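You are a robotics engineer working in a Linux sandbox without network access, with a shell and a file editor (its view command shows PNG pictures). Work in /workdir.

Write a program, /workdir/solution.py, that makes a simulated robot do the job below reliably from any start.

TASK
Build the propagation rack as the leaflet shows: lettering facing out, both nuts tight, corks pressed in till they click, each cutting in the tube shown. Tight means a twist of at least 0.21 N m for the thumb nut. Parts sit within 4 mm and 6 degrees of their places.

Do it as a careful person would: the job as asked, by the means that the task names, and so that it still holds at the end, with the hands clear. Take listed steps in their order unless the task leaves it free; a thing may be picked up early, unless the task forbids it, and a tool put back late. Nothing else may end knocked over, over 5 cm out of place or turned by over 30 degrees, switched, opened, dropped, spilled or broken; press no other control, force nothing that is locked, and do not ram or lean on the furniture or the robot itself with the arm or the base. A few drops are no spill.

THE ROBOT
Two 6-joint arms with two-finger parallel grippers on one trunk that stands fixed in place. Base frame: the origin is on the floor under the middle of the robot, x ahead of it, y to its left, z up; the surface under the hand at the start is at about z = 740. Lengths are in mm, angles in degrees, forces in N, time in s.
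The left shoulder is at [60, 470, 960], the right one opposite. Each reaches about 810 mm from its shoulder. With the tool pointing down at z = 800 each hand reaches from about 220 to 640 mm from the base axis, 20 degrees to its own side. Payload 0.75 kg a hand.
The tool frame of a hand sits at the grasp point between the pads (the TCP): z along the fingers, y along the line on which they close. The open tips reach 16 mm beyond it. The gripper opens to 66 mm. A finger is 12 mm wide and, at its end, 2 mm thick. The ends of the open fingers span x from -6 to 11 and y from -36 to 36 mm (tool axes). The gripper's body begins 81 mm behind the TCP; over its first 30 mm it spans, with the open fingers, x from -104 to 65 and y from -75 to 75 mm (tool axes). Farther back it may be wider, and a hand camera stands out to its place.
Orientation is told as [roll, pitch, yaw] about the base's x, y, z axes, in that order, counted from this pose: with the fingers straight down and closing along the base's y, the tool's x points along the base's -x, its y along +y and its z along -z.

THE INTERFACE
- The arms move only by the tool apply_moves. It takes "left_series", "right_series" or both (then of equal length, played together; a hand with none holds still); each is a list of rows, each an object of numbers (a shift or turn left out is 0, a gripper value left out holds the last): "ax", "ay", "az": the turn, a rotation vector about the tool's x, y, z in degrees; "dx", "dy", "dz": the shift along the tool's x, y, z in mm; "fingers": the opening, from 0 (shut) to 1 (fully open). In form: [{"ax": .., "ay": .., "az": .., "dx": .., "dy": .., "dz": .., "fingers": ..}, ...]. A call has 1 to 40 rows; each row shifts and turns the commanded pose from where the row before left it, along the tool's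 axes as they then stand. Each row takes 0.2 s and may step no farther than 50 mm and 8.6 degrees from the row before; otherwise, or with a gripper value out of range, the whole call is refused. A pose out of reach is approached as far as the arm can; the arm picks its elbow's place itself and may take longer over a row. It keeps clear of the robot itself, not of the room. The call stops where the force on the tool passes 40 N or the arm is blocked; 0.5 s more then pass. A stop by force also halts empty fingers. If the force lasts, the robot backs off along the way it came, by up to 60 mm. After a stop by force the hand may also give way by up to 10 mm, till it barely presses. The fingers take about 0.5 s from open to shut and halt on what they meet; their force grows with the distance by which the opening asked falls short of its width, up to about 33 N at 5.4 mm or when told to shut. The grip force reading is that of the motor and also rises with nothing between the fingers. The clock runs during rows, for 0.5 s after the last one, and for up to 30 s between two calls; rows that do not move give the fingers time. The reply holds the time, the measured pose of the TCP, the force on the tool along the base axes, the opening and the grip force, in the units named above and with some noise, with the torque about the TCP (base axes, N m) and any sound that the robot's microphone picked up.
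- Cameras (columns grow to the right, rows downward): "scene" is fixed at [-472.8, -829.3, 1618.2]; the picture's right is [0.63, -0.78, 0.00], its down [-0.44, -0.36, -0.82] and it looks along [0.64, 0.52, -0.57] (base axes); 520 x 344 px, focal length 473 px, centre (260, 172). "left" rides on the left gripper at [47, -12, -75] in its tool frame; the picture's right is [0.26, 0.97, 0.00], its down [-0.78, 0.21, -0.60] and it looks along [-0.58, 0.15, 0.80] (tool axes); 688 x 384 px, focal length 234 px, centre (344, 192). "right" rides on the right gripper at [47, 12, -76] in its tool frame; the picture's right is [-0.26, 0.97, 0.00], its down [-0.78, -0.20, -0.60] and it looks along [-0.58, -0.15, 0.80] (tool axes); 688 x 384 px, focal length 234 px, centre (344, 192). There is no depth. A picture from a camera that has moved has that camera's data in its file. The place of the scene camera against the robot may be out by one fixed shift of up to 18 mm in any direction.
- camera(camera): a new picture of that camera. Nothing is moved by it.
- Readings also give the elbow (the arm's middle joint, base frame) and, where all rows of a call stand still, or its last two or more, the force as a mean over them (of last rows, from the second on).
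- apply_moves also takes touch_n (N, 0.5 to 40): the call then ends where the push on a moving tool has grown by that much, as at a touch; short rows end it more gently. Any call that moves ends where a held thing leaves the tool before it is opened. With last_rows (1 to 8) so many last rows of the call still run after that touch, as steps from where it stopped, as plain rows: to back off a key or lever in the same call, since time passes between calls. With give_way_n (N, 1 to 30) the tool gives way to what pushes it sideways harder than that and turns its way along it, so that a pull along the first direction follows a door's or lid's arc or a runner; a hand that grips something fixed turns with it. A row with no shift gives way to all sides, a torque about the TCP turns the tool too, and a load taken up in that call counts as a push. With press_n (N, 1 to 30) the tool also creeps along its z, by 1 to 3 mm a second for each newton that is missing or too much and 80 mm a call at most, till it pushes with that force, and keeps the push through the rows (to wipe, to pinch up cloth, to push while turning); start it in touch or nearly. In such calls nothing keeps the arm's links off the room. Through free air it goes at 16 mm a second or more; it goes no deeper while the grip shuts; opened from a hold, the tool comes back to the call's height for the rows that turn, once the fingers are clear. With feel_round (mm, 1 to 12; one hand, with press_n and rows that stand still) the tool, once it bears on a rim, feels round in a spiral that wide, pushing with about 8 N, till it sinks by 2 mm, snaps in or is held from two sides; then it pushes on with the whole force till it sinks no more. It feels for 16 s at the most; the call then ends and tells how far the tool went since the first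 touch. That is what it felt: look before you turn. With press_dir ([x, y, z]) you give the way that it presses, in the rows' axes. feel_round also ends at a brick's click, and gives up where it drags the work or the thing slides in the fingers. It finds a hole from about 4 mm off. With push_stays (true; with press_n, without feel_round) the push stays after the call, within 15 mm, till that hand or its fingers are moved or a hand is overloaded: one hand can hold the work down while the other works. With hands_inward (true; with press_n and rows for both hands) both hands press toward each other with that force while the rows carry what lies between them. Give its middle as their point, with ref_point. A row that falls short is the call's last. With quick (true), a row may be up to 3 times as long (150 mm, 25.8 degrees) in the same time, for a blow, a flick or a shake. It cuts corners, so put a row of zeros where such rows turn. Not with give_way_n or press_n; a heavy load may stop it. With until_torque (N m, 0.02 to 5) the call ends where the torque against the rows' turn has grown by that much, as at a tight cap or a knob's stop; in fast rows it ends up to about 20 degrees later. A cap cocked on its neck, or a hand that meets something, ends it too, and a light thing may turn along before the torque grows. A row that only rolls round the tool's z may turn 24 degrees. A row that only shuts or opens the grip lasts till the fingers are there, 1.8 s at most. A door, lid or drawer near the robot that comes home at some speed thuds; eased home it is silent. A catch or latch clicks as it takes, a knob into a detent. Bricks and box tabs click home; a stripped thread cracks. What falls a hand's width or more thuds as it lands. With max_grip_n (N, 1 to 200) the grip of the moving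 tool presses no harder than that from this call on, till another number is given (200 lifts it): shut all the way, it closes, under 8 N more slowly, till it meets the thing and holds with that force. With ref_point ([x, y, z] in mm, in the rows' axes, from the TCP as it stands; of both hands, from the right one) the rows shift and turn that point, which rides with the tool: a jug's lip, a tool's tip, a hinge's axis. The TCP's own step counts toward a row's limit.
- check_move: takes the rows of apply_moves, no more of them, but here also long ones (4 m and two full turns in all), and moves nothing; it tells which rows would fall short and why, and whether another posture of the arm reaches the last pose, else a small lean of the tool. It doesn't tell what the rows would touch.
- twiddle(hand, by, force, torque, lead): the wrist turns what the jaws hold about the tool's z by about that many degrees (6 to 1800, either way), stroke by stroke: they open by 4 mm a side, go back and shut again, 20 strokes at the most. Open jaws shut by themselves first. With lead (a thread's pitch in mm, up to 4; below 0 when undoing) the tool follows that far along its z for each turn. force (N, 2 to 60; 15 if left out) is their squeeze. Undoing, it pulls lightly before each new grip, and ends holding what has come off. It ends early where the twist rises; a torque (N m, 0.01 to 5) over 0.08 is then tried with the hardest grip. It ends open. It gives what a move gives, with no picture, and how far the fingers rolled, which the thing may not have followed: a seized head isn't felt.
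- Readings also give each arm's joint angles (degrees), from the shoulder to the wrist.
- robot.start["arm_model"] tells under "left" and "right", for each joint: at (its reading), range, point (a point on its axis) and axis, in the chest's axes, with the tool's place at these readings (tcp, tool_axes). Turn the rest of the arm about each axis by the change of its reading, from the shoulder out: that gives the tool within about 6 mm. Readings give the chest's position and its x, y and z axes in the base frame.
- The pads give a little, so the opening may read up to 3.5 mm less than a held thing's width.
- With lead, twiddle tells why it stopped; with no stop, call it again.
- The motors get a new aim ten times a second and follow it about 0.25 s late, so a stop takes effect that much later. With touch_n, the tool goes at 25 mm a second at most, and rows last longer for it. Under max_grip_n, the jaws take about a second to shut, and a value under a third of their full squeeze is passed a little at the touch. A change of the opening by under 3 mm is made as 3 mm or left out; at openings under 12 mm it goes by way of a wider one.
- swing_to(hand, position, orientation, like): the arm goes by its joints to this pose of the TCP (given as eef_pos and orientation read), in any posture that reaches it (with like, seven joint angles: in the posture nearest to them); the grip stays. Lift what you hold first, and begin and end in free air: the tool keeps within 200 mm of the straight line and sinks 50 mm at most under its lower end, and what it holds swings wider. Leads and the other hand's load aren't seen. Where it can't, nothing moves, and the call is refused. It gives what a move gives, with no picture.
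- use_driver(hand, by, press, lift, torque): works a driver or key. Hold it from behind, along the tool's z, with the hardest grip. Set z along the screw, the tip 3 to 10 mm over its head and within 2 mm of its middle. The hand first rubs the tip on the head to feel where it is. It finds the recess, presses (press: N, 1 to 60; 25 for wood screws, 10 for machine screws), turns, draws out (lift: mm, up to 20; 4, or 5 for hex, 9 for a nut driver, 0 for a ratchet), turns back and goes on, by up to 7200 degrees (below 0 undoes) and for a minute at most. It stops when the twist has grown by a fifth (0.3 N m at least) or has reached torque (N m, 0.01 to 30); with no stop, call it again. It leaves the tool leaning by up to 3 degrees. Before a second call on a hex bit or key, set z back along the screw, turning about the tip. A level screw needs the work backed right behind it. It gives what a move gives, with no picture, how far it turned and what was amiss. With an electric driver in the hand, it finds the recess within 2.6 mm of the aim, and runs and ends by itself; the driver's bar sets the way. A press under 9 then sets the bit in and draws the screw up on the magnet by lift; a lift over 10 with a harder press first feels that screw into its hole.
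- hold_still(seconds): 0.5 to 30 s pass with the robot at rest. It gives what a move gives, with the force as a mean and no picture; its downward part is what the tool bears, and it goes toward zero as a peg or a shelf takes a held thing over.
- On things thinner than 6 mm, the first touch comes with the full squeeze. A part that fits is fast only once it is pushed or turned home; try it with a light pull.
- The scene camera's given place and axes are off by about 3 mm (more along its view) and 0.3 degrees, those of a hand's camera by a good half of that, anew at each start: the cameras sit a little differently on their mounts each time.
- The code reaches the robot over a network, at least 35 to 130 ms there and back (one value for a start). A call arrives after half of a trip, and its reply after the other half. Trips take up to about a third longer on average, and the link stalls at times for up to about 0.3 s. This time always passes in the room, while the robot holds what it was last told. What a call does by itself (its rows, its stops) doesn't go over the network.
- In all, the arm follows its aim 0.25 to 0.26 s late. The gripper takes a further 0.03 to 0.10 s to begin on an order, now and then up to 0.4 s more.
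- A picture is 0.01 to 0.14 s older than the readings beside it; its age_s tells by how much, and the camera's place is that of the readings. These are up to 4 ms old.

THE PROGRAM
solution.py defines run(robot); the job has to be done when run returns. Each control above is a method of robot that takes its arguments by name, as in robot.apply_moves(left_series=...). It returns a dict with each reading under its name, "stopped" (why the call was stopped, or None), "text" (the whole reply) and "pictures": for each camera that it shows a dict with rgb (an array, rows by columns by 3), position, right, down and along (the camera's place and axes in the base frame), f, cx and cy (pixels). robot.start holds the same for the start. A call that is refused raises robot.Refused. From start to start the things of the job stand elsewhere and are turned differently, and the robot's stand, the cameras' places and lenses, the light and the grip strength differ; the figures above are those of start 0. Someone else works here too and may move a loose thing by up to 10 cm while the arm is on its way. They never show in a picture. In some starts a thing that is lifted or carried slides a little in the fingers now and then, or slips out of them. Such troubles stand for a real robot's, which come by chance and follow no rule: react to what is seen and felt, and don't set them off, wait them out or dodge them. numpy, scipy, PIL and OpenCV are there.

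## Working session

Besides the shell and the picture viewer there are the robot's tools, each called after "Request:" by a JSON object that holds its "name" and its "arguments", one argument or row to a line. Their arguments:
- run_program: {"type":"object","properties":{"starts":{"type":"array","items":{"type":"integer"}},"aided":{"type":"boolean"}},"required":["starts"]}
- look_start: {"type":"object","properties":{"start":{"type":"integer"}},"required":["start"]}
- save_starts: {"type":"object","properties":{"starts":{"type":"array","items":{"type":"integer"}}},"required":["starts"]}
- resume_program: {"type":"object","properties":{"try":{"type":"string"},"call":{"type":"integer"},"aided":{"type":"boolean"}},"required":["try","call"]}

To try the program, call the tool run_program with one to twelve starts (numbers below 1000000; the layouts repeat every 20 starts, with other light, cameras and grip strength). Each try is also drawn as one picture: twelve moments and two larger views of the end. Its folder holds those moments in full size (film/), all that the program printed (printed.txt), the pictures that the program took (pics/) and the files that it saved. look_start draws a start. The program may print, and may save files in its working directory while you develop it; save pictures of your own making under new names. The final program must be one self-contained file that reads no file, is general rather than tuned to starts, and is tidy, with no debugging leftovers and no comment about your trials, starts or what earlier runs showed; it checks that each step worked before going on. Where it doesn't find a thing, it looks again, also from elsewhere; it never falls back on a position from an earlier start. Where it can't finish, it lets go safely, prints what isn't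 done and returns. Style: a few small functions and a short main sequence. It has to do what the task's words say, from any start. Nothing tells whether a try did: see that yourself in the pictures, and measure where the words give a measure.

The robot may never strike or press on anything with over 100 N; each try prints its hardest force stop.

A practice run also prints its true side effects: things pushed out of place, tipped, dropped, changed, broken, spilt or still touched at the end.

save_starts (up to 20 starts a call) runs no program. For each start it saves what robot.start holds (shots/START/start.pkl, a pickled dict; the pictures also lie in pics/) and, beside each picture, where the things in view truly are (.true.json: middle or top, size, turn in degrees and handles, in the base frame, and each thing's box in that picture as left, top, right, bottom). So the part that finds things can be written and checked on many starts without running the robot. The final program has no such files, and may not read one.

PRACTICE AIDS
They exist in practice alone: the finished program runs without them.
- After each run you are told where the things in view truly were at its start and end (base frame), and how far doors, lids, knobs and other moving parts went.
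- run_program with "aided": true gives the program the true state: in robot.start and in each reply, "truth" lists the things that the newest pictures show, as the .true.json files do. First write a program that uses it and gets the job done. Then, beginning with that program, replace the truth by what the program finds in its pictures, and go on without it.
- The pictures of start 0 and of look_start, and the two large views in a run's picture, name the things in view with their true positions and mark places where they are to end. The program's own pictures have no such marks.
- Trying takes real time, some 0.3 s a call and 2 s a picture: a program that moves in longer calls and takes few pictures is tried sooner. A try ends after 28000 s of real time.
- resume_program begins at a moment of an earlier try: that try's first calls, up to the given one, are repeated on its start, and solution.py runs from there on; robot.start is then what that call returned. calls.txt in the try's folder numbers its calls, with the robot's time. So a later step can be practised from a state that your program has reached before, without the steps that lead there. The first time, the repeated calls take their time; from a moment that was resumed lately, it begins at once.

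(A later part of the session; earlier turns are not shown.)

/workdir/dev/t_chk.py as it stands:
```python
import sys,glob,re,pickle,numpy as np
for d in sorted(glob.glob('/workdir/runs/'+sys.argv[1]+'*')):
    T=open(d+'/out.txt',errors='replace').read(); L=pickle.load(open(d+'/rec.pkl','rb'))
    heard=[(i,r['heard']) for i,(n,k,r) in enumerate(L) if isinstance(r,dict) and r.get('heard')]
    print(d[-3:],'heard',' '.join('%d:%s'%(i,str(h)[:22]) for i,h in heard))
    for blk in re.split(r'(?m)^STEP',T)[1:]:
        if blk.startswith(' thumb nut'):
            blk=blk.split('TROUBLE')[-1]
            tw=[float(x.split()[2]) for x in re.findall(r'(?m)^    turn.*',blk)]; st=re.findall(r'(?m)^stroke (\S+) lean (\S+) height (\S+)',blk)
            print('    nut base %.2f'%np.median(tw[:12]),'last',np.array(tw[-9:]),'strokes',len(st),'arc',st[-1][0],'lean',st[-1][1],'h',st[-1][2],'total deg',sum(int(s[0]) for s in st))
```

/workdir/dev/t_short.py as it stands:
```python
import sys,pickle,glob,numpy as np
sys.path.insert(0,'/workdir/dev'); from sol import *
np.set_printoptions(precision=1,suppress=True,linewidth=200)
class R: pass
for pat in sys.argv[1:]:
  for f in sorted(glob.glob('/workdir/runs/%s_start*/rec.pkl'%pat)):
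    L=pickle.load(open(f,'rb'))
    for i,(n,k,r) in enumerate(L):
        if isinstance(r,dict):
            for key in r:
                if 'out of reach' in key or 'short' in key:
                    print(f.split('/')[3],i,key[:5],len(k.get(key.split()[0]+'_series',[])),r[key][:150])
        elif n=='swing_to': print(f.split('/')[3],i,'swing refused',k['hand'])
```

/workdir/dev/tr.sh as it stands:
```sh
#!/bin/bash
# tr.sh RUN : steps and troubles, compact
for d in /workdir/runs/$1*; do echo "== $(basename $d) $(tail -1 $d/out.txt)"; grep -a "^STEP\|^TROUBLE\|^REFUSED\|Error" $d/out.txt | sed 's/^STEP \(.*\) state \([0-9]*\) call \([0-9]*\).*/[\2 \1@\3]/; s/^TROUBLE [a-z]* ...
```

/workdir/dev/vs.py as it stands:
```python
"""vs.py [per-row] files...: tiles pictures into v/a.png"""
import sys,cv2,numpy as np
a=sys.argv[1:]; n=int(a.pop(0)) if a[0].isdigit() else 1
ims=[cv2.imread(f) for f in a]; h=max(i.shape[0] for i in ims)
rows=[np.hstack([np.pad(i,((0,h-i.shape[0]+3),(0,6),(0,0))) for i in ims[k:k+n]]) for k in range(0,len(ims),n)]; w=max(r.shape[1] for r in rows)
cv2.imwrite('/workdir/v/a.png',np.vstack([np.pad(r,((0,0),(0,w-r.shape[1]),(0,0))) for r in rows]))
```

```bash
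cd /workdir; dev/tr.sh 052 | sed 's/\[\([0-9]*\) \([a-z]*\)@[0-9]*\]/\1/g' | cut -c1-900; cat runs/052_start*/printed.txt | head; export OMP_NUM_THREADS=1; cd dev; python3 t_chk.py 052 | cut -c1-400; python3 t_short.py 052 | cut -c1-300 | tail -20
```

```text
== 052_start812 cpu 205.6 calls 1594
 1 2 3 4 5 6 7 8 9 10 11 12 13 14 15 16 17 !left arm finds no clear way 18
== 052_start813 cpu 194.3 calls 1610
 1 2 3 4 5 6 7 8 9 10 11 12 13 14 15 16 17 18
== 052_start814 cpu 158.9 calls 1730
 1 2 !upright lost 3 4 5 6 7 8 9 10 11 12 13 14 15 16 17 18 !green lost
== 052_start815 cpu 177.2 calls 1766
 1 2 3 4 !rail lost 5 6 7 8 9 10 11 12 13 14 15 16 17 18
== 052_start816 cpu 164.7 calls 1749
 1 2 3 4 5 6 7 8 9 10 11 12 13 14 15 16 17 18
== 052_start817 cpu 174.4 calls 1822
 1 !plate does not go down 2 3 4 5 6 7 8 9 10 11 12 13 14 15 16 !pink does not go down 17 18
== 052_start818 cpu 196.0 calls 1616
 1 2 3 4 5 6 7 8 9 10 11 12 13 14 15 16 17 18
== 052_start819 cpu 167.4 calls 1659
 1 2 3 4 5 !nut lost 6 7 8 9 10 11 12 13 14 15 16 17 18
== 052_start901 cpu 180.8 calls 1666
 1 2 3 4 5 !nut lost 6 7 8 9 10 !tube lost 11 12 13 14 15 16 17 18
== 052_start908 cpu 274.0 calls 1604
 1 2 3 4 5 6 7 8 9 10 11 12 13 14 15 16 17 18
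== 052_start910 cpu 207.5 calls 1551
 1 2 3 4 5 6 7 8 9 10 11 12 13 14 15 16 17 18
== 052_start911 cpu 256.5 calls 2133
 1 2 3 4 5 6 7 8 9 10 11 12 13 14 15 !purple sits askew in the fingers TROUBLE purple no grip brings the purple to its place !purple sits askew in the fingers !purple lost TROUBLE purple no grip brings the purple to its place x2 16 17 18
812 heard 1072:snap 1151:snap 1223:snap 1287:snap
    nut base 0.16 last [0.12 0.16 0.14 0.18 0.12 0.14 0.25 0.47 0.51] strokes 7 arc 328 lean 0.0 h 0.87 total deg 2296
    nut base 0.11 last [0.11 0.12 0.13 0.11 0.07 0.27 0.33 0.4  0.46] strokes 7 arc 328 lean 0.0 h 0.44 total deg 2296
813 heard 1118:snap 1183:snap 1250:snap 1314:snap
    nut base 0.12 last [0.09 0.11 0.1  0.13 0.14 0.18 0.19 0.44 0.51] strokes 7 arc 328 lean 0.0 h 1.17 total deg 2296
    nut base 0.12 last [0.17 0.16 0.07 0.16 0.14 0.17 0.35 0.39 0.38] strokes 7 arc 328 lean 0.0 h -0.62 total deg 2296
814 heard 1202:snap 1275:snap 1341:snap 1407:snap
    nut base 0.12 last [0.1  0.12 0.12 0.16 0.18 0.33 0.34 0.44 0.46] strokes 7 arc 328 lean 0.0 h 0.47 total deg 2296
    nut base 0.15 last [0.09 0.15 0.17 0.2  0.18 0.12 0.36 0.46 0.49] strokes 15 arc 152 lean 12.0 h 0.22 total deg 2276
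815 heard 1263:snap 1334:snap 1411:snap 1485:snap
    nut base 0.14 last [0.1  0.13 0.12 0.14 0.16 0.09 0.22 0.4  0.48] strokes 15 arc 152 lean 12.0 h 0.14 total deg 2280
    nut base 0.14 last [0.1  0.12 0.09 0.08 0.1  0.16 0.2  0.42 0.5 ] strokes 7 arc 328 lean 0.0 h -0.38 total deg 2296
816 heard 1279:snap 1344:snap 1409:snap 1483:snap
    nut base 0.07 last [0.01 0.19 0.16 0.22 0.3  0.26 0.15 0.34 0.55] strokes 23 arc 100 lean 28.0 h -0.09 total deg 2284
    nut base 0.12 last [0.1  0.12 0.14 0.13 0.1  0.36 0.4  0.39 0.56] strokes 7 arc 332 lean 0.0 h -0.58 total deg 2304
817 heard 1241:snap 1319:snap 1384:snap 1447:snap
    nut base 0.14 last [0.13 0.14 0.15 0.14 0.13 0.28 0.29 0.43 0.49] strokes 7 arc 328 lean 0.0 h 0.8 total deg 2296
    nut base 0.16 last [0.23 0.3  0.34 0.27 0.35 0.31 0.15 0.49 0.46] strokes 15 arc 160 lean 12.0 h 0.77 total deg 2352
818 heard 1140:snap 1217:snap 1286:snap 1351:snap
    nut base 0.13 last [0.15 0.13 0.13 0.16 0.12 0.29 0.34 0.4  0.45] strokes 7 arc 328 lean 0.0 h 1.54 total deg 2296
    nut base 0.14 last [0.15 0.14 0.13 0.21 0.34 0.26 0.19 0.59 0.64] strokes 7 arc 328 lean 0.0 h 0.67 total deg 2296
819 heard 1193:snap 1258:snap 1325:snap 1390:snap
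    nut base 0.15 last [0.15 0.2  0.14 0.12 0.04 0.11 0.17 0.42 0.45] strokes 13 arc 176 lean 12.0 h 0.52 total deg 2288
    nut base 0.14 last [0.09 0.07 0.09 0.1  0.17 0.1  0.21 0.5  0.54] strokes 7 arc 328 lean 0.0 h 0.12 total deg 2296
901 heard 1178:snap 1242:snap 1311:snap 1379:snap
    nut base 0.16 last [0.23 0.18 0.18 0.17 0.17 0.38 0.11 0.45 0.44] strokes 14 arc 164 lean 12.0 h 0.85 total deg 2316
    nut base 0.15 last [0.15 0.15 0.09 0.14 0.07 0.14 0.31 0.35 0.51] strokes 7 arc 328 lean 0.0 h 0.13 total deg 2296
908 heard 1067:snap 1135:snap 1200:snap 1272:snap
    nut base 0.14 last [0.2  0.17 0.2  0.17 0.11 0.2  0.23 0.4  0.52] strokes 7 arc 328 lean 0.0 h 0.74 total deg 2296
    nut base 0.11 last [0.16 0.13 0.2  0.17 0.17 0.26 0.32 0.45 0.57] strokes 7 arc 328 lean 0.0 h 0.31 total deg 2296
910 heard 1069:snap 1139:snap 1210:snap 1274:snap
    nut base 0.09 last [0.15 0.12 0.11 0.16 0.16 0.16 0.31 0.34 0.45] strokes 7 arc 328 lean 0.0 h -0.64 total deg 2296
    nut base 0.13 last [0.14 0.14 0.21 0.2  0.17 0.25 0.3  0.36 0.47] strokes 7 arc 328 lean 0.0 h -0.71 total deg 2296
911 heard 1224:snap 1289:snap 1371:snap 1444:snap
    nut base 0.17 last [0.19 0.09 0.13 0.17 0.26 0.36 0.39 0.44 0.56] strokes 18 arc 124 lean 12.0 h -0.47 total deg 2232
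    nut base 0.17 last [0.13 0.16 0.16 0.17 0.15 0.13 0.19 0.49 0.5 ] strokes 7 arc 328 lean 0.0 h 0.93 total deg 2296
```

View /workdir/runs/052_start911/film.png

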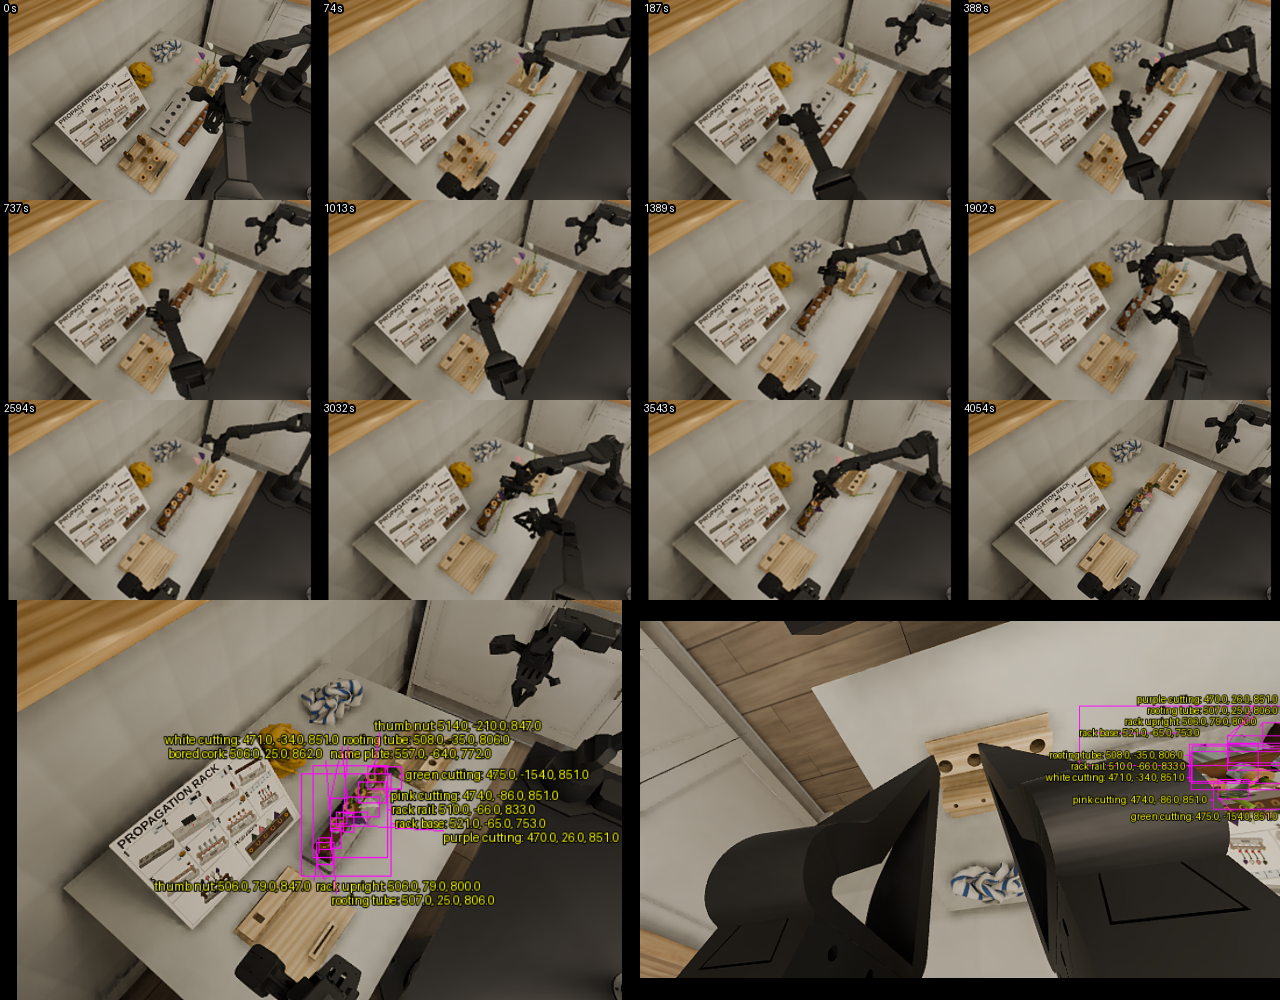

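```bash
cd /workdir; grep -n "STEP\|TROUBLE\|AGAIN\|take\|plan\|two relays\|on rack" runs/052_start911/out.txt | sed -n '/purple/,$p' | cut -c1-170 | head -90; ls runs/052_start911/snap | tail -40
```

```text
1423:STEP purple cutting state 15 call 1446 t 2581
1424:  plan purple cutting 4.97 inf
1427:take purple cutting right lean 60.1 width 6.4 roll 0
1447:TROUBLE purple cutting the purple cutting sits askew in the fingers 
1448:AGAIN purple cutting
1449:  two relays
1450:  plan purple cutting inf 5.96
1457:take purple cutting left lean 16.93 width 6.4 roll 0
1469:  plan purple cutting inf 3.51
1476:take purple cutting right lean 43.71 width 6.4 roll -21
1488:  two relays
1489:  plan purple cutting inf 5.68
1496:take purple cutting left lean 39.76 width 6.4 roll 0
1508:  plan purple cutting inf 3.59
1515:take purple cutting right lean 26.61 width 6.4 roll 0
1527:TROUBLE purple cutting no grip brings the purple cutting to its place 
1528:AGAIN purple cutting
1529:  plan purple cutting 0.26 inf
1538:TROUBLE purple cutting the purple cutting sits askew in the fingers 
1539:AGAIN purple cutting
1540:  two relays
1541:  plan purple cutting inf 6.21
1548:take purple cutting left lean 53.67 width 6.4 roll 0
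1560:TROUBLE purple cutting the purple cutting is not where it was 
1561:AGAIN purple cutting
1562:  two relays
1563:  plan purple cutting inf 5.9
1570:take purple cutting left lean 42.13 width 6.4 roll -54
1582:  plan purple cutting inf 3.61
1591:take purple cutting right lean 37.5 width 6.4 roll 51
1603:  two relays
1604:  plan purple cutting inf 5.97
1611:take purple cutting left lean 46.63 width 6.4 roll 0
1623:  plan purple cutting inf 3.53
1630:take purple cutting right lean 35.17 width 6.4 roll -18
1642:TROUBLE purple cutting no grip brings the purple cutting to its place 
1643:AGAIN purple cutting
1644:  two relays
1645:  plan purple cutting inf 6.1
1652:take purple cutting left lean 55.1 width 6.4 roll 15
1664:  plan purple cutting inf 3.71
1671:take purple cutting right lean 30.07 width 6.4 roll -18
1683:  two relays
1684:  plan purple cutting inf 6.18
1691:take purple cutting left lean 42.08 width 6.4 roll 0
1703:  plan purple cutting inf 3.58
1710:take purple cutting right lean 31.15 width 6.4 roll 0
1722:TROUBLE purple cutting no grip brings the purple cutting to its place 
1723:AGAIN purple cutting
1724:  plan purple cutting 0.27 inf
1774:  on rack purple cutting [ 0.47 -7.81 -1.01 -4.74 -0.11 -2.54]
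1775:STEP white cutting state 16 call 1878 t 3534
1776:  plan white cutting 2.69 inf
1779:take white cutting right lean 45.48 width 6.4 roll 0
1840:  on rack white cutting [-1.43 -9.21 -0.16 -5.67  0.76 -2.26]
1841:STEP pink cutting state 17 call 1944 t 3662
1842:  plan pink cutting 3.03 inf
1845:take pink cutting right lean 29.43 width 6.4 roll 0
1906:  on rack pink cutting [-3.76 -8.77 -2.78 -5.21  2.14 -3.27]
1907:STEP green cutting state 18 call 2011 t 3794
1909:  two relays
1910:  plan green cutting inf 9.92
1913:take green cutting right lean 36.24 width 6.4 roll 0
1929:take green cutting left lean 47.56 width 6.4 roll -42
1941:  plan green cutting inf 3.04
1951:take green cutting right lean 38.65 width 6.4 roll 42
1963:  plan green cutting 0.17 inf
2015:  on rack green cutting [ -1.96 -13.12   0.78  -7.1    1.2   -2.07]
044_seated_cork.png
045_take_cork.png
046_up_cork.png
047_seated_cork.png
048_take_cork.png
049_up_cork.png
050_seated_cork.png
051_take_purple_cutting.png
052_up_purple_cutting.png
053_take_purple_cutting.png
054_take_purple_cutting.png
055_take_purple_cutting.png
056_take_purple_cutting.png
057_up_purple_cutting.png
058_take_purple_cutting.png
059_take_purple_cutting.png
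060_take_purple_cutting.png
061_take_purple_cutting.png
062_take_purple_cutting.png
063_take_purple_cutting.png
064_take_purple_cutting.png
065_take_purple_cutting.png
066_take_purple_cutting.png
067_up_purple_cutting.png
068_in_purple_cutting.png
069_seated_purple_cutting.png
070_take_white_cutting.png
071_up_white_cutting.png
072_in_white_cutting.png
073_seated_white_cutting.png
074_take_pink_cutting.png
075_up_pink_cutting.png
076_in_pink_cutting.png
077_seated_pink_cutting.png
078_take_green_cutting.png
079_take_green_cutting.png
080_take_green_cutting.png
081_up_green_cutting.png
082_in_green_cutting.png
083_seated_green_cutting.png
```

```bash
cd /workdir; grep -n -B12 -A14 "TROUBLE" runs/052_start901/out.txt | grep -v "stop \|settled" | cut -c1-170 | head -90
```

```text
248-     upright [-0.23  0.12 -0.01 -0.01  0.06 -0.02]
249-     upright [0. 0. 0. 0. 0. 0.]
250-     rail [ 0.1  -0.09  0.13 -0.04 -0.07 -0.17]
251-     shot [-0.73 -0.28  0.76  0.01 -0.04 -0.02] [ 0.25  0.4   0.4  -0.38  0.4 ]
252-  on rack rail [ 0.11 -0.11  0.15 -0.07 -0.13 -0.21]
253-STEP thumb nut state 5 call 300 t 551
254-  rake 0.99 inf
255-  plan thumb nut 2.22 inf
256-  together 
257-     thumb nut [0. 0. 0. 0. 0. 0.] [-0.34]
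258-  together 
259-     thumb nut [0. 0. 0. 0. 0. 0.] [-0.34]
260:TROUBLE thumb nut the thumb nut is not where it was 
261-fit thumb nut [443.16 292.36 756.4 ] 0.16 0.09 193.24 [0.08]
262-fit thumb nut [443.02 262.94 756.54] 0.02 0.77 185.21 [0.77]
263-AGAIN thumb nut
264-  rake 1.01 inf
265-  plan thumb nut 2.2 inf
266-  together 
267-     thumb nut [ 0.37  0.45 -0.16  0.01  0.02  0.  ] [0.27]
268-  together 
269-     thumb nut [ 0.37  0.49 -0.19  0.01  0.01  0.  ] [0.26]
270-take thumb nut left lean 9.99 width 30.0 roll 0
--
1028-  worked 0.2 2
1029-  together 
1030-     base [ 0.21  0.17  0.1  -0.01 -0.   -0.  ]
1031-     rail [ 0.07  0.27 -0.03  0.03 -0.05 -0.01]
1032-     tube [ 0.28 -0.06  0.06  0.14  0.46  0.  ]
1033-     shot [ 0.52 -0.5   0.04  0.06  0.   -0.04] [0.03 0.49 0.59]
1034-  band 23.0 0.6
1035-  on rack tube [ 0.47 -0.12 23.06  0.14  0.47  0.07]
1036:TROUBLE tube the tube is not where it was 
1037-  band -21.0 1.74
1038-fit tube [ 456.99 -187.15  805.52] 0.58 0.77 156.28 [0.41]
1039-AGAIN tube
1040-STEP cork state 11 call 1109 t 2033
1041-  plan cork 4.22 inf
1042-  together 
1043-     cork [-1.61 -0.4   0.81  0.05 -0.07  0.  ] [0.33]
1044-take cork right lean 44.93 width 30.0 roll 0
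```

```bash
cd /workdir; for d in runs/052_start*; do echo -n "$d: "; grep "take .* cutting" $d/out.txt | awk '{printf "%s/%s/%s ", substr($2,1,2), substr($4,1,1), $NF}'; echo; done; cat src/50_find.py
```

```text
runs/052_start812: gr/r/0 pi/r/0 wh/r/0 wh/l/0 pu/r/0 
runs/052_start813: gr/r/0 pi/r/0 wh/r/0 wh/l/0 pu/r/0 
runs/052_start814: pi/r/0 wh/r/0 pu/r/0 gr/r/0 gr/l/0 
runs/052_start815: gr/r/0 pi/r/0 wh/r/0 pu/r/0 
runs/052_start816: gr/r/0 pi/r/0 wh/r/0 pu/r/0 
runs/052_start817: gr/r/0 gr/l/0 pi/r/0 wh/r/0 pu/r/0 
runs/052_start818: gr/r/0 pi/r/0 wh/r/0 pu/r/0 
runs/052_start819: gr/r/0 pi/r/0 wh/r/0 pu/r/0 
runs/052_start901: gr/r/0 gr/l/0 pi/r/0 wh/r/0 pu/r/0 
runs/052_start908: gr/r/0 pi/r/0 wh/r/0 wh/l/0 pu/r/0 pu/l/0 
runs/052_start910: pu/r/0 wh/r/0 pi/r/0 gr/r/0 
runs/052_start911: pu/r/0 pu/l/0 pu/r/-21 pu/l/0 pu/r/0 pu/l/0 pu/l/-54 pu/r/51 pu/l/0 pu/r/-18 pu/l/15 pu/r/-18 pu/l/0 pu/r/0 wh/r/0 pi/r/0 gr/r/0 gr/l/-42 gr/r/42 
# ---------------------------------------------------------------- finding the things

TABLE_AREA = np.array([[150.0, -760.0], [790.0, 640.0]])
LIES_FLAT = {BASE: (0, 26.5), RAIL: (12, 12), PARTS_TRAY: (8.7, 8.7), PLANT_TRAY: (8.3, 8.3)}  # top face: z, height
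ENOUGH = {BASE: .36, RAIL: .42, PARTS_TRAY: .23, PLANT_TRAY: .23, PLATE: .35, UPRIGHT: .38, NUT: .38, STOPPER: .38,
          TUBE: .25, CUTTING: .36}    # the least match of a thing that is where it is expected
CLEARLY = 0.25     # so much more leaves no doubt


def votes(shots, tone, points):
    """For each point of a grid, the share of the pictures that show this tone there."""
    flat = np.ascontiguousarray(points, np.float32).reshape(-1, points.shape[-2], 3)
    tally = np.zeros(flat.shape[:2] + (2,), np.float32)
    for shot in shots:
        lens = np.array([[shot.f, 0, shot.centre[0] + .5], [0, shot.f, shot.centre[1] + .5], [0, 0, 1]])
        u, v, depth = cv2.split(cv2.transform(flat, lens @ inv(shot.pose)[:3]))
        depth = np.maximum(depth, 1)
        nearness = np.minimum(250 / depth, 1)[..., None] ** 2
        tally += cv2.remap(shot.layers(tone), u / depth, v / depth, cv2.INTER_LINEAR) * nearness
    return (tally[..., 0] / (tally[..., 1] + 50)).reshape(points.shape[:-1])


def probes(shape):
    """Points of a shape that should show its tone, and points around it that should not."""
    if shape is BASE:
        rims = shape.edges[~shape.edges[:, 3].any(1)][::2]
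        inward = unit(np.cross(Z, rims[:, 1]))
        return rims[:, 0] + 3 * inward, rims[:, 0] - 7 * inward
    points = RANDOM.uniform(shape.skin.min(0) - 11, shape.skin.max(0) + 11, (9000, 3))
    if shape in LIES_FLAT:
        points[:, 2] = LIES_FLAT[shape][0] - 2
    depth = distances(shape.solids[:1 if shape is CUTTING else 2], points).min(1)
    return points[(depth < -1) & (depth > -12)][:70], points[(depth > 5) & (depth < 11)][:80]


def guess(shape, volume, origin):
    """The pose that best puts the shape where the votes are."""
    core, shell = probes(shape)
    flat, centre = shape in LIES_FLAT, core.mean(0)
    smooth = ndimage.gaussian_filter(volume, 0.6)

    def scores(poses):
        cells = ((put(poses, np.vstack([core, shell])) - origin) / 3).round().astype(int)
        found = smooth[tuple(np.moveaxis(cells.clip(0, np.array(smooth.shape) - 1), -1, 0))]
        found *= flat | (cells[..., 2] >= 0)
        return found[..., :len(core)].mean(-1) - found[..., len(core):].mean(-1)

    def shaken(poses, reach, angle):
        turns = RANDOM.normal(0, angle, poses.shape[:-2] + (3,)) * [not flat, not flat, 1]
        change = np.tile(np.eye(4), poses.shape[:-2] + (1, 1))
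        matrices = Rotation.from_rotvec(turns.reshape(-1, 3), degrees=True).as_matrix()
        change[..., :3, :3] = matrices.reshape(turns.shape + (3,))
        change[..., :3, 3] = RANDOM.normal(0, reach, turns.shape) * [1, 1, not flat]
        return poses @ shift(*centre) @ change @ shift(*-centre)

    count, patches = 12000, ndimage.label(volume >= 0.45 * volume.max())[0]
    chance = 1 / (np.bincount(patches.ravel())[patches[patches > 0]] + np.ptp(core, axis=0).max() * 8)
    spots = RANDOM.choice(np.argwhere(patches) * 3 + origin, count, p=chance / chance.sum())
    poses = spin(2, RANDOM.uniform(0, 360, count))
    if not flat:
        lean = np.where(RANDOM.random(count) < 0.8, RANDOM.normal(90, 15, count), RANDOM.uniform(0, 180, count))
        poses = poses @ spin(0, lean) @ spin(2, RANDOM.uniform(0, 360, count))
    poses[:, :3, 3] = spots - np.einsum("nij,nj->ni", poses[:, :3, :3], RANDOM.choice(core, count))
    poses = poses[np.argsort(-np.concatenate([scores(some) for some in np.split(poses, 12)]))[:50]]
    for reach in (8, 6, 4, 3, 2, 1.5, 1, 1, .6):
        tries = shaken(np.repeat(poses[:, None], 30, 1), reach, np.degrees(reach / np.ptp(core, axis=0).max() * 1.5))
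        tries[:, 0] = poses
        poses = tries[np.arange(len(poses)), scores(tries).argmax(1)]
    if flat:
        poses[:, 2, 3] = TABLE + LIES_FLAT[shape][1] - LIES_FLAT[shape][0]
    return poses[scores(poses).argmax()]


def squared(pose, shape):
    """The pose, tipped about the shape's middle till its most upright axis is plumb."""
    up, middle = pose[2, :3], shape.skin.mean(0)
    axis = np.eye(3)[abs(up).argmax()] * np.sign(up[abs(up).argmax()])
    turn = unit(np.cross(axis, up)) * np.degrees(np.arccos(min(axis @ up, 1)))
    return pose @ nudge(np.r_[middle, turn]) @ shift(*-middle)


def height_over_ground(world, shape, poses):
    return gaps(carried(poses, shape.balls()), [thing for thing in world.but() if thing.shape in LIES_FLAT])


def dropped(world, shape, pose):
    """The pose, raised or lowered a little till the shape rests on what is under it."""
    poses = np.array([shift(z=z) @ pose for z in range(-12, 13)])
    free = height_over_ground(world, shape, poses) > -0.5
    return poses[free.argmax()] if free.any() else pose


def leafy(poses, shots):
    """How well the pictures show the stem's ends and brown node, the leaf and its stalk, for each pose of a cutting."""
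    leaf = np.max([votes(shots, tone, put(poses, LEAF)).mean(1) for tone in (GREEN, PINK, PURPLE)], 0)
    green, not_green = [votes(shots, STEM, put(poses, np.outer(heights, Z))).sum(1) / 4 for heights in
                        ([5, 9, 128, 131, 144, 147, 160, 164], [-6, -2, 136, 137, 138, 139, 171, 175])]
    sunk = TABLE - put(poses, CUTTING.skin)[..., 2].min(1)
    return votes(shots, STEM, put(poses, STALK)).mean(1) + leaf + green - not_green - ramp(sunk, 4, 20)


def flipped(pose, z):
    """The pose, turned end for end about this point of its axis."""
    return pose @ shift(z=z) @ spin(0, 180) @ shift(z=-z)


def by_leaf(pose, shots, reach, bias=0.0):
    """The pose of a cutting, slid along its stem, turned about it and end for end as suits the pictures best."""
    poses = np.vstack([way @ shift(z=z) @ spin(2, np.arange(0, 360, 6))
                       for way in (pose, flipped(pose, 85)) for z in range(-reach, reach + 1, 3)])
    return poses[(leafy(poses, shots) + bias * poses[:, :3, 2] @ pose[:3, 2]).argmax()]


def roll_of(cutting, shots):
    """By how much a cutting has rolled about its round stem, where its leaf leaves no doubt of it."""
    angles = np.arange(-60, 61, 3)
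    return angles[(leafy(cutting.pose @ spin(2, angles), shots) + 0.5 * (angles == 0)).argmax()]


def variants(world, thing, pose, shots):
    """The poses that look much like this one from afar."""
    shape = thing.shape
    if shape in (PARTS_TRAY, PLANT_TRAY):
        return list(pose @ spin(2, np.arange(0, 360, 90)))
    if shape is BASE:
        return [pose @ shift(x, 12) @ spin(2, angle) @ shift(y=-12) for x in (0, -60, 60) for angle in (0, 180)]
    if shape in (NUT, STOPPER):
        middle = shape.skin.mean(0)
        axes = [Z, -Z, Z + pose[:3, 2] * np.sign(pose[2, 2])] + list(ring(1, 0.45)) + list(ring(1, 0))
        return [dropped(world, shape, frame(put(pose, middle), axis) @ shift(*-middle)) for axis in axes]
    if shape is CUTTING:
        for reach in (60, 30):
            pose = by_leaf(best_fit(world, thing, [pose], shots).pose, shots, reach)
        return [pose]
    if shape is UPRIGHT:
        ends = [pose @ shift(z=z) for z in (0, -6, 6)] + [flipped(pose, z) for z in (21, 24, 27, 30)]
        return ends + [squared(end, shape) for end in ends]
    return [pose, squared(pose, shape)]


def clear_views(shots, points, count):
    """The pictures that show the most of these points from nearest."""
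    def worth(shot):
        pixels = shot.pixels(points)
        inside = shot.inside(pixels)
        cells = pixels[inside].astype(int) // 8
        return ((1 - shot.covered[cells[:, 1], cells[:, 0]]) / norm(points[inside] - shot.eye, axis=1)).sum()
    return sorted(shots, key=worth, reverse=True)[:count]


def play_of(shape, pose, loose):
    """The pivot and the spread for a shape that lies or stands near this pose."""
    plumb = shape in (NUT, STOPPER) and abs(pose[2, 2]) > 0.999
    lean = 0.3 if plumb else np.degrees(3.7 / np.ptp(shape.skin, axis=0).max()) * loose
    spread = ([2.5 * loose, 2.5 * loose, 1.5, .3, .3, 1.2 * loose] if shape in LIES_FLAT
              else [2 * loose] * 3 + [lean, lean, 3 * loose * (shape in (PLATE, UPRIGHT, CUTTING))])
    return pose @ shift(z=shape.skin[:, 2].mean()), spread


def best_fit(world, thing, poses, shots, jolts=0):
    """Fits the thing from each of these poses, till one leaves no doubt, and refines the best after some jolts."""
    def fitted(pose, loose):
        pivot, spread = play_of(thing.shape, pose, loose)
        views = clear_views(shots, put(pose, thing.shape.skin[::3]), 7)
        fit = Fit(thing.shape, pose, views, spread, world.but(thing), pivot)
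        if thing.shape in (NUT, STOPPER):     # taken the wrong way up, it fits best where it is sunk into the ground
            fit.match -= 0.25 * ramp(height_over_ground(world, thing.shape, fit.pose), -2, -4)
        if thing.shape is UPRIGHT:     # it fits well into the rail, which is as wide and of the same wood
            fit.match -= 0.25 * ramp(gaps(carried(fit.pose, np.array([[0, 0, 30, 8]])), world.but(thing)), -5, -9)
        return fit

    fits = []
    for pose in poses:
        fits.append(fitted(pose, 1.3))
        if thing.shape in (NUT, STOPPER) and fits[-1].match > 0.7:
            break
    best = max(fits, key=lambda fit: fit.match + 0.08 * (tilt(fit.pose) < 2))
    for jolt in RANDOM.normal(0, [4, 4, 4, 10, 10, 12], (jolts, 6)):
        best = max(best, fitted(best.pose @ shift(z=30) @ nudge(jolt) @ shift(z=-30), 2), key=lambda fit: fit.match)
    best = fitted(by_band(world, thing, best.pose, shots), 0.6)
    sunk = TABLE - put(best.pose, thing.shape.skin[:100])[:, 2].min()
    best.pose = shift(z=max(sunk, 0) * (thing.shape not in LIES_FLAT)) @ best.pose
    rests = gaps(carried(best.pose, thing.shape.balls()), world.but(thing, *world.of(LEAFLET))) < 9
    best.margin = best.match * ramp(best.seen, 10, 60) * rests - ENOUGH[thing.shape]
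    note("fit", thing.name, put(best.pose, thing.shape.skin.mean(0)), tilt(best.pose), best.match, best.seen, np.array([f.match for f in fits]))
    return best


def search(world, things, shots, area, top):
    """Looks for these things, all of one shape, in an area of the table and up to some height above it."""
    shape = things[0].shape
    heights = [TABLE + LIES_FLAT[shape][1]] if shape in LIES_FLAT else np.arange(TABLE + 1, TABLE + top, 3)
    axes = [np.float32(axis) for axis in (*[np.arange(*ends, 3) for ends in area.T], heights)]
    grid = np.stack(np.meshgrid(*axes, indexing="ij"), -1)
    tone = SHADE if shape is BASE else shape.tones[0]
    volume = np.stack([votes(shots, tone, layer) for layer in np.moveaxis(grid, 2, 0)], -1)

    def rub_out(other, pose):
        margin = 8 if other in (LEAFLET, RAIL) else 3 if shape.tones[0] in other.tones else -1
        ends, floor = put(pose, other.skin)[:, :2], grid[:, :, :1, :2]
        strong = (volume > 0.1) & ((floor > ends.min(0) - 15) & (floor < ends.max(0) + 15)).all(-1)
        clear = distances(placed(other.solids, pose), grid[strong]).min(1) > margin
        if other is shape and shape not in LIES_FLAT:
            clear &= cdist(grid[strong][:, :2], put(pose, shape.skin)[::2, :2]).min(1) > 9
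        volume[strong] *= clear

    for other in world.but():
        if not other.arm:
            rub_out(other.shape, other.pose)
    fits = []
    for _ in range(len(things) + 3):
        if sum(fit.margin > CLEARLY for fit in fits) >= len(things) or volume.max() <= 0.2:
            break
        pose = guess(shape, volume, grid[0, 0, 0])
        fit = best_fit(world, things[0], variants(world, things[0], pose, shots), shots)
        if shape is UPRIGHT and fit.margin < CLEARLY:     # one that leans on the rail is guessed less well
            second = best_fit(world, things[0], [fit.pose], shots, 25)
            second = best_fit(world, things[0], variants(world, things[0], second.pose, shots), shots, 10)
            fit = second if second.margin > max(fit.margin, CLEARLY * 0.8) else fit
        if shape not in LIES_FLAT:
            rub_out(shape, fit.pose if fit.margin > 0 else pose)
        fits.append(fit)
    for fit in sorted(fits, key=lambda fit: -fit.margin):
        free = [thing for thing in things if thing.pose is None]
        if free and fit.margin > 0 and not overlaps(world, shape, fit.pose):
            free[0].pose, free[0].margin = fit.pose, fit.margin


def overlaps(world, shape, pose):
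    """Whether another thing of this shape is known to be there."""
    middle = put(pose, shape.skin[::3]).mean(0)
    return any(other.shape is shape and norm(other.points().mean(0) - middle) < 20 for other in world.but())
```

```bash
cd /workdir; python3 dev/vs.py 1 runs/052_start911/snap/05[12345]_*.png runs/052_start911/snap/057*.png
```

```text
(no output)
```

View /workdir/v/a.png

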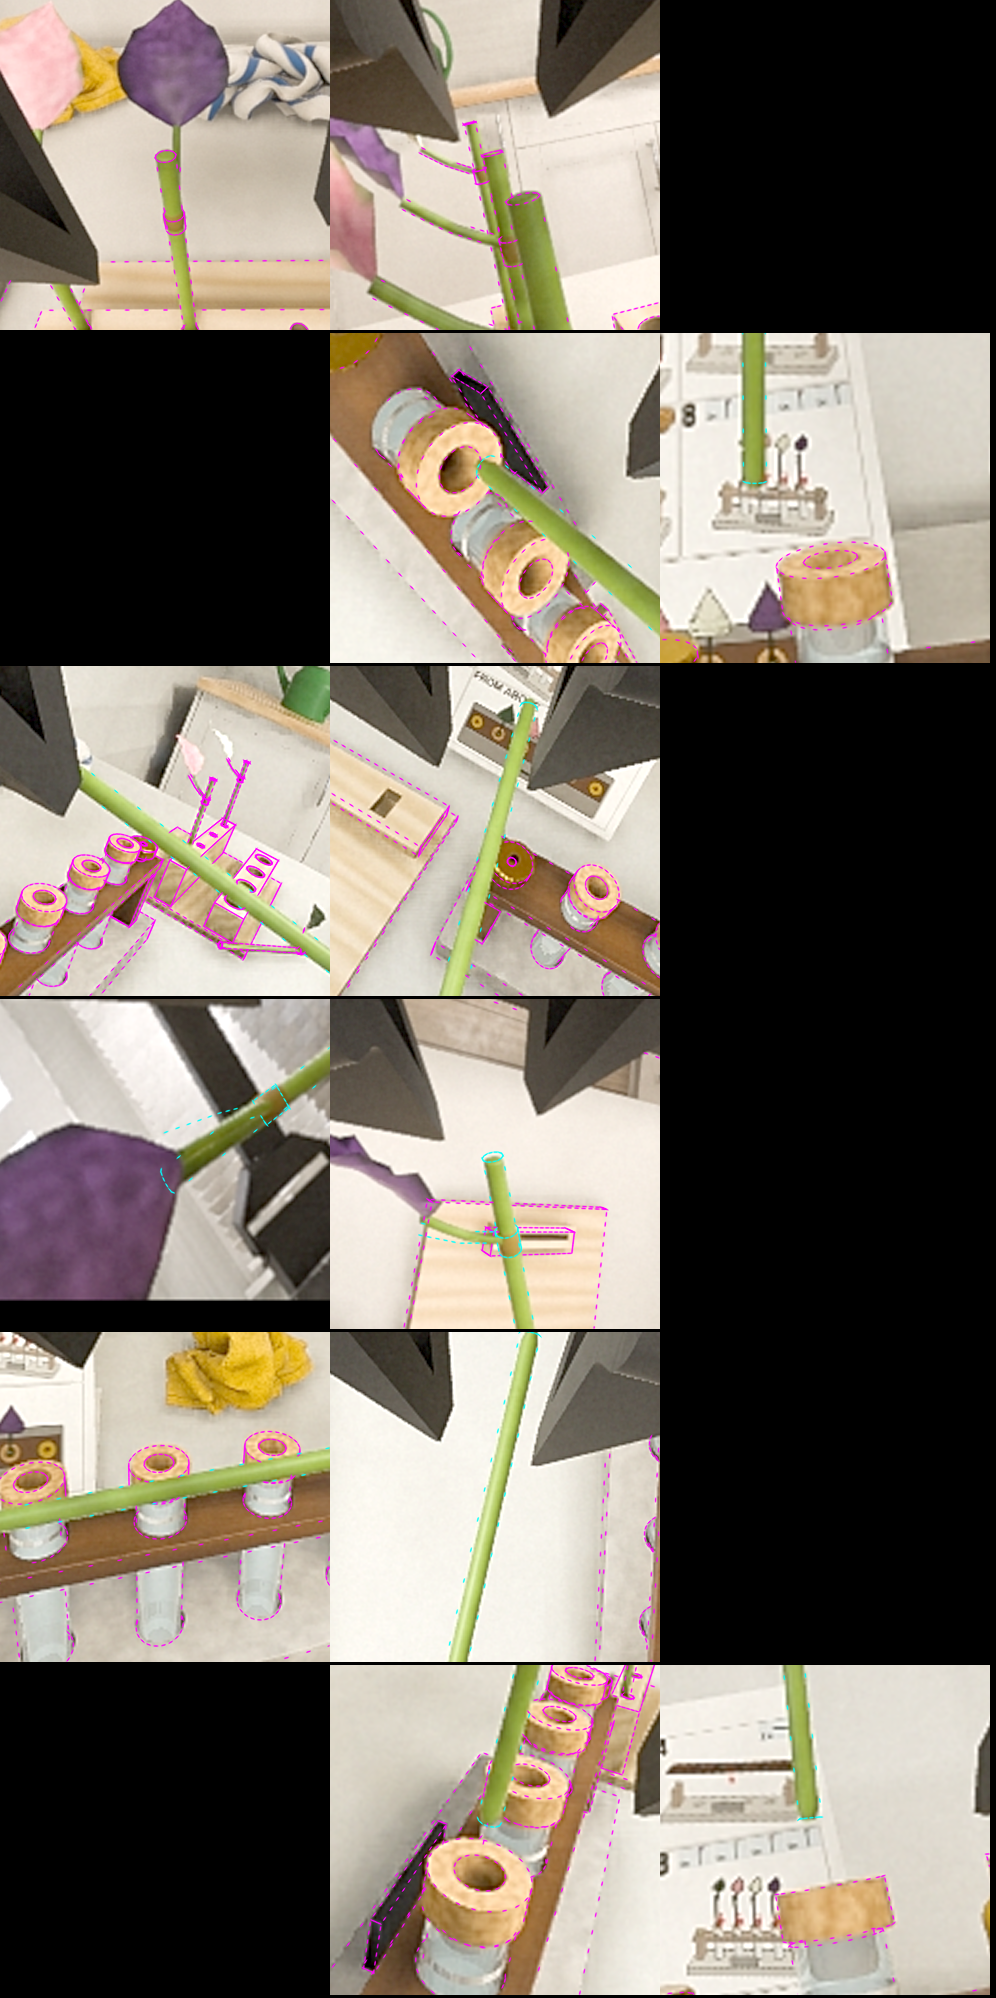

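```bash
cd /workdir; sed -n '1423,1448p;1508,1540p;1541,1562p' runs/052_start911/out.txt | cut -c1-150; cat src/45_world.py
```

```text
STEP purple cutting state 15 call 1446 t 2581
  plan purple cutting 4.97 inf
  together 
     purple cutting [ 0.38 -0.26 -0.03 -0.11 -0.06 -0.18] [0.39]
take purple cutting right lean 60.1 width 6.4 roll 0
    settled 52.31 [-0.58 -0.15  0.   -0.15  0.    0.11]
    stop 32 [1.1  1.17 1.4 ] -0.04
    stop 22 [0.48 1.18 0.82] -0.02
    stop 16 [-0.34 -0.59  0.68] 0.08
    stop 12 [-0.33 -0.09  0.16] 0.18
    stop 9 [-0.41  1.33  0.54] -0.1
    stop 6 [0.04 2.23 1.83] -0.04
    stop 4 [0.06 3.09 2.42] 0.04
    stop 2 [-0.66  3.12  3.1 ] 0.16
    stop 0 [-0.22  3.97  3.69] 0.2
  shut [-2.42  1.14  3.89 -0.53  0.71  0.26] 4.8
  together 
     base [ 0.71  0.47 -1.07 -0.07  0.14 -0.07]
     rail [ 0.19  0.22  0.4   0.05 -0.14  0.01]
     cork [-0.02  0.09 -0.59 -0.01  0.11  0.  ]
     purple cutting [-0.75  0.03 -2.37  0.26 -7.9  -0.35]
     shot [ 0.6   1.26  0.53 -0.01 -0.01 -0.04]
     shot [-0.06  0.42  0.71 -0.04 -0.02  0.11] [0.07 0.46 0.44 0.26]
  slid? [-3.02  0.5  -2.98 -0.11 -0.28  0.17] 0.56
TROUBLE purple cutting the purple cutting sits askew in the fingers 
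AGAIN purple cutting
  plan purple cutting inf 3.59
  together 
     purple cutting [-0.43 -0.55  0.81 -0.02  0.78  0.07]
     shot [ 0.22  0.37 -0.42 -0.   -0.   -0.  ] [0.36]
  slid? [-0.04 -0.    0.14  0.01  0.03  0.04] 0.72
  together 
     purple cutting [-0.72 -0.78 -0.92  0.63 -0.72  2.38] [0.34]
take purple cutting right lean 26.61 width 6.4 roll 0
    settled 48.47 [ 0.17 -0.18  0.    0.4   0.1  -0.12]
    stop 32 [ 0.64 -2.06 -0.35] 0.34
    stop 22 [ 0.92 -0.72 -0.32] 0.37
    stop 16 [-0.46  0.37 -0.24] -0.06
    stop 12 [ 0.   -0.63  0.02] 0.05
    stop 9 [-0.56 -0.96 -1.03] 0.0
    stop 6 [1.33 0.77 2.31] -0.18
    stop 4 [1.37 0.86 2.81] -0.18
    stop 2 [0.27 0.31 0.03] -0.29
    stop 0 [-0.51  0.81  0.22] -0.38
  shut [-0.47 -0.34  3.19  0.41 -0.01 -0.16] 4.5
TROUBLE purple cutting no grip brings the purple cutting to its place 
AGAIN purple cutting
  plan purple cutting 0.26 inf
  together 
     base [ 0.78 -1.29  0.6  -0.01  0.09 -0.04]
     rail [ 0.14  0.04  0.2  -0.13 -0.01  0.  ]
     cork [-0.14 -0.03 -0.17  0.02  0.03 -0.  ]
     purple cutting [ 6.78 -0.74 -4.   -0.45 -4.2   0.31]
     shot [-0.47 -0.65  1.52 -0.03  0.02  0.07]
     shot [-1.58  0.06  1.38  0.   -0.02 -0.  ] [-0.01  0.44  0.47  0.32]
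  slid? [ 0.6   1.41 -1.36 -0.17 -0.23  0.35] 0.67
TROUBLE purple cutting the purple cutting sits askew in the fingers 
AGAIN purple cutting
  two relays
  plan purple cutting inf 6.21
  together 
     purple cutting [ 1.12 -0.32 -0.27  0.15 -1.23 -0.04]
     shot [-0.56 -1.98  0.78 -0.    0.   -0.  ] [0.34]
  slid? [-0.03  0.35  0.35  0.28  0.38 -0.1 ] 0.72
  together 
     purple cutting [-3.07 -0.14  0.97 -0.02  0.24  0.19] [0.47]
take purple cutting left lean 53.67 width 6.4 roll 0
    settled 47.39 [-0.31  1.61 -0.    0.02 -0.07 -0.21]
    stop 32 [-0.89  0.63 -1.71] -0.3
    stop 22 [0.61 0.92 0.81] -0.31
    stop 16 [0.2  0.12 2.35] -0.0
    stop 12 [ 0.29 -0.5   0.82] 0.15
    stop 9 [0.83 0.12 0.8 ] 0.1
    stop 6 [ 0.66  0.22 -0.53] 0.08
    stop 4 [ 0.24  0.86 -1.77] -0.1
    stop 2 [-0.27  0.9  -1.89] -0.04
    stop 0 [-0.86 -0.88 -0.01] -0.11
  shut [ 0.1   0.65  2.05  0.49  0.14 -0.27] 0.0
TROUBLE purple cutting the purple cutting is not where it was 
AGAIN purple cutting
  two relays
# ---------------------------------------------------------------- moving clear of things

BERTH = 22     # the arms keep this much farther from each other than from things


class World:
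    """The arms and all that is known of the things on the table."""

    def __init__(self, robot):
        self.robot = robot
        self.arms = left, right = Arm(robot, "left"), Arm(robot, "right")
        left.other, right.other = right, left
        self.things = [Thing("platform", PLATFORM, shift(9))]
        self.rack = []     # the base and all that is on it

    def add(self, name, shape, pose=None):
        self.things.append(Thing(name, shape, pose))
        return self.things[-1]

    def of(self, shape):
        return [thing for thing in self.things if thing.shape is shape]

    def clicks(self):
        return sum(arm.clicks for arm in self.arms)

    def but(self, *left_out):
        """The things whose places are known, but for these."""
        return [thing for thing in self.things if thing not in left_out and thing.pose is not None]


def gaps(spheres, things):
    """The least gap from each set of spheres to the table and to those of the things that no hand holds."""
    centres, radii = spheres[..., :3].reshape(-1, 3), spheres[..., 3].ravel()
    gap = np.minimum(centres[:, 2] - TABLE - radii, 30)
    for thing in things:
        if not thing.arm:
            skin, local = thing.shape.skin, put(inv(thing.pose), centres)
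            to_box = np.maximum(skin.min(0) - local, local - skin.max(0)).max(1)
            near = to_box - radii < gap
            apart = np.maximum(distances(thing.shape.solids, local[near]).min(1), to_box[near])
            gap[near] = np.minimum(gap[near], apart - radii[near])
    return gap.reshape(spheres.shape[:-1]).min(-1)


def room_for(arm, q, things):
    """How much room the arm and its load have in these postures: to the things, and to the other arm's berth."""
    body = arm.body(q)
    return np.stack([gaps(body, things), ball_gaps(body, arm.other.body(arm.other.q)) - BERTH], -1)


def strain(q):
    """Grows where an arm is stretched out or near a joint's end; infinite where it cannot go."""
    near = np.minimum(q - JOINT_LOW, JOINT_HIGH - q) / [10, 8, 14, 15, 14, 15]
    return np.nan_to_num(np.exp(-near).sum(-1) + np.abs(q[..., 3]) / 300, nan=np.inf)


def route(arm, goal, things):
    """Postures that lead to the goal with room to spare; none if there is no way."""
    ends, carries_tube = np.array([arm.q, goal]), bool(arm.held) and arm.held.shape is TUBE
    tools, end_room = arm.tool(ends), room_for(arm, ends, things)

    def clear(a, b):
        path = np.linspace(a, b, int(abs(b - a) @ [.7, .7, .5, .25, .25, .15]) + 3)
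        poses = arm.tool(path)
        if carries_tube and tilt(poses @ arm.held.grip).max() > 25:
            return False
        away = cdist(poses[:, :3, 3], tools[:, :3, 3])[..., None]
        return (room_for(arm, path, things) > np.minimum((end_room - 1 + growth * away).min(1), margin)).all()

    def legs(a, b):
        """The postures that lead from a to b, if they are clear; a tube is set upright again and again."""
        stops = list(np.linspace(a, b, 2 + carries_tube * int(abs(b - a).max() / 55 + 0.55)))
        for i in range(1, len(stops) - 1):
            top = arm.tool(stops[i]) @ arm.held.grip @ shift(z=100)
            stops[i] = arm.solve(frame(top[:3, 3], Z, top[:3, 0]) @ shift(z=-100) @ inv(arm.held.grip))
        return stops if np.isfinite(stops).all() and all(map(clear, stops, stops[1:])) else []

    def near(end):
        ways = RANDOM.normal([-20, 0, 100], [50, 50, 70], (30, 3)) * RANDOM.uniform(0.3, 1.3, (30, 1))
        vias = arm.solve(np.array([shift(*way) @ tools[end] @ shift(z=-RANDOM.uniform(0, 60)) for way in ways]))
        return [ends[end]] + [via for via in vias[np.isfinite(vias[:, 0])][:14] if clear(ends[end], via)]

    if (end_room[1] <= [0, 3 - BERTH if arm.other.held else 0]).any():     # hands come close only to pass a thing on
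        return []
    for margin, growth in ((24, .2), (14, .08), (6, 0), (6, 0)):
        if way := legs(*ends):
            return way[1:]
        paths = [np.array([ends[0], a, b, goal]) for a, b in itertools.product(near(0), near(1))]
        for path in sorted(paths, key=lambda path: norm(np.diff(path, axis=0), axis=1).sum())[:90]:
            if way := legs(path[1], path[2]):
                return [q for before, q in zip([ends[0], *way], [*way, goal]) if (q != before).any()]
    return []


def go(world, arm, tool, may_ask=True):
    """Moves an arm round all things; it may ask the other arm to make room."""
    goal = arm.reach(tool)
    if abs(goal - arm.q).max() > 1.5:
        way = route(arm, goal, world.but())
        if not way and not arm.other.held and may_ask:
            park(world, arm.other, False)
            way = route(arm, goal, world.but())
        if not way:
            raise Trouble("the %s arm finds no clear way" % arm.side)
        arm.travel(*way, pace=0.6 if arm.held else 0.9)


def park(world, arm, may_ask=True):
    go(world, arm, pointing((280, np.sign(arm.shoulder[1, 3]) * 430, 1070)), may_ask)


def view(world, arm, points, eyes=(), avoid=None, distance=185, flattest=100):
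    """Takes a picture of these points, if it can, from another direction than from these eyes."""
    if arm.width < OPENING - 2:
        arm.open_to(OPENING)
    middle, count = points.mean(0), 4000
    tools = (shift(*middle) @ spin(2, RANDOM.uniform(0, 360, count)) @ spin(1, 180 - RANDOM.uniform(0, flattest, count))
             @ spin(2, RANDOM.uniform(0, 360, count)))
    far = RANDOM.choice([.9, 1, 1.1, 1.2, 1.35, 1.5, 1.8, 2.3], count) * distance
    tools[:, :3, 3] -= np.einsum("nij,nj->ni", tools[:, :3, :3], arm.mount[:3, 3] + np.outer(far, [-.33, 0, .94]))
    q, places = arm.solve(tools), (tools @ arm.mount)[:, :3, 3]
    cost = strain(q) + norm(np.nan_to_num(q - arm.q), axis=1) / 300 + far / distance
    for eye in eyes:
        cost += 2.5 * np.maximum(unit(places - middle) @ unit(eye - middle) - 0.3, 0) ** 2
    blockers = placed(hand_solids(arm.other.width), arm.other.tool()) + [
        solid for thing in world.but() if not thing.arm and thing.shape is not TUBE
        and distances(thing.shape.solids, put(inv(thing.pose), points)).min() > 1
        for solid in placed(thing.shape.solids, thing.pose)]
    best = np.argsort(cost)[:min(250, np.isfinite(cost).sum())]
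    if len(best):
        room = room_for(arm, q[best], world.but() + [Thing("far side", FAR_SIDE, shift())])
        best = best[(room > [24, 15]).all(1) & (avoid is None or ball_gaps(arm.body(q[best]), avoid) > BERTH + 6)]
    for i in sorted(best[:40], key=lambda i: cost[i] + 4 * hidden(blockers, places[i], points).mean())[:4]:
        way = route(arm, q[i], world.but())
        if way:
            arm.travel(*way, pace=0.9)
            return [Shot(arm)]
    return []
```

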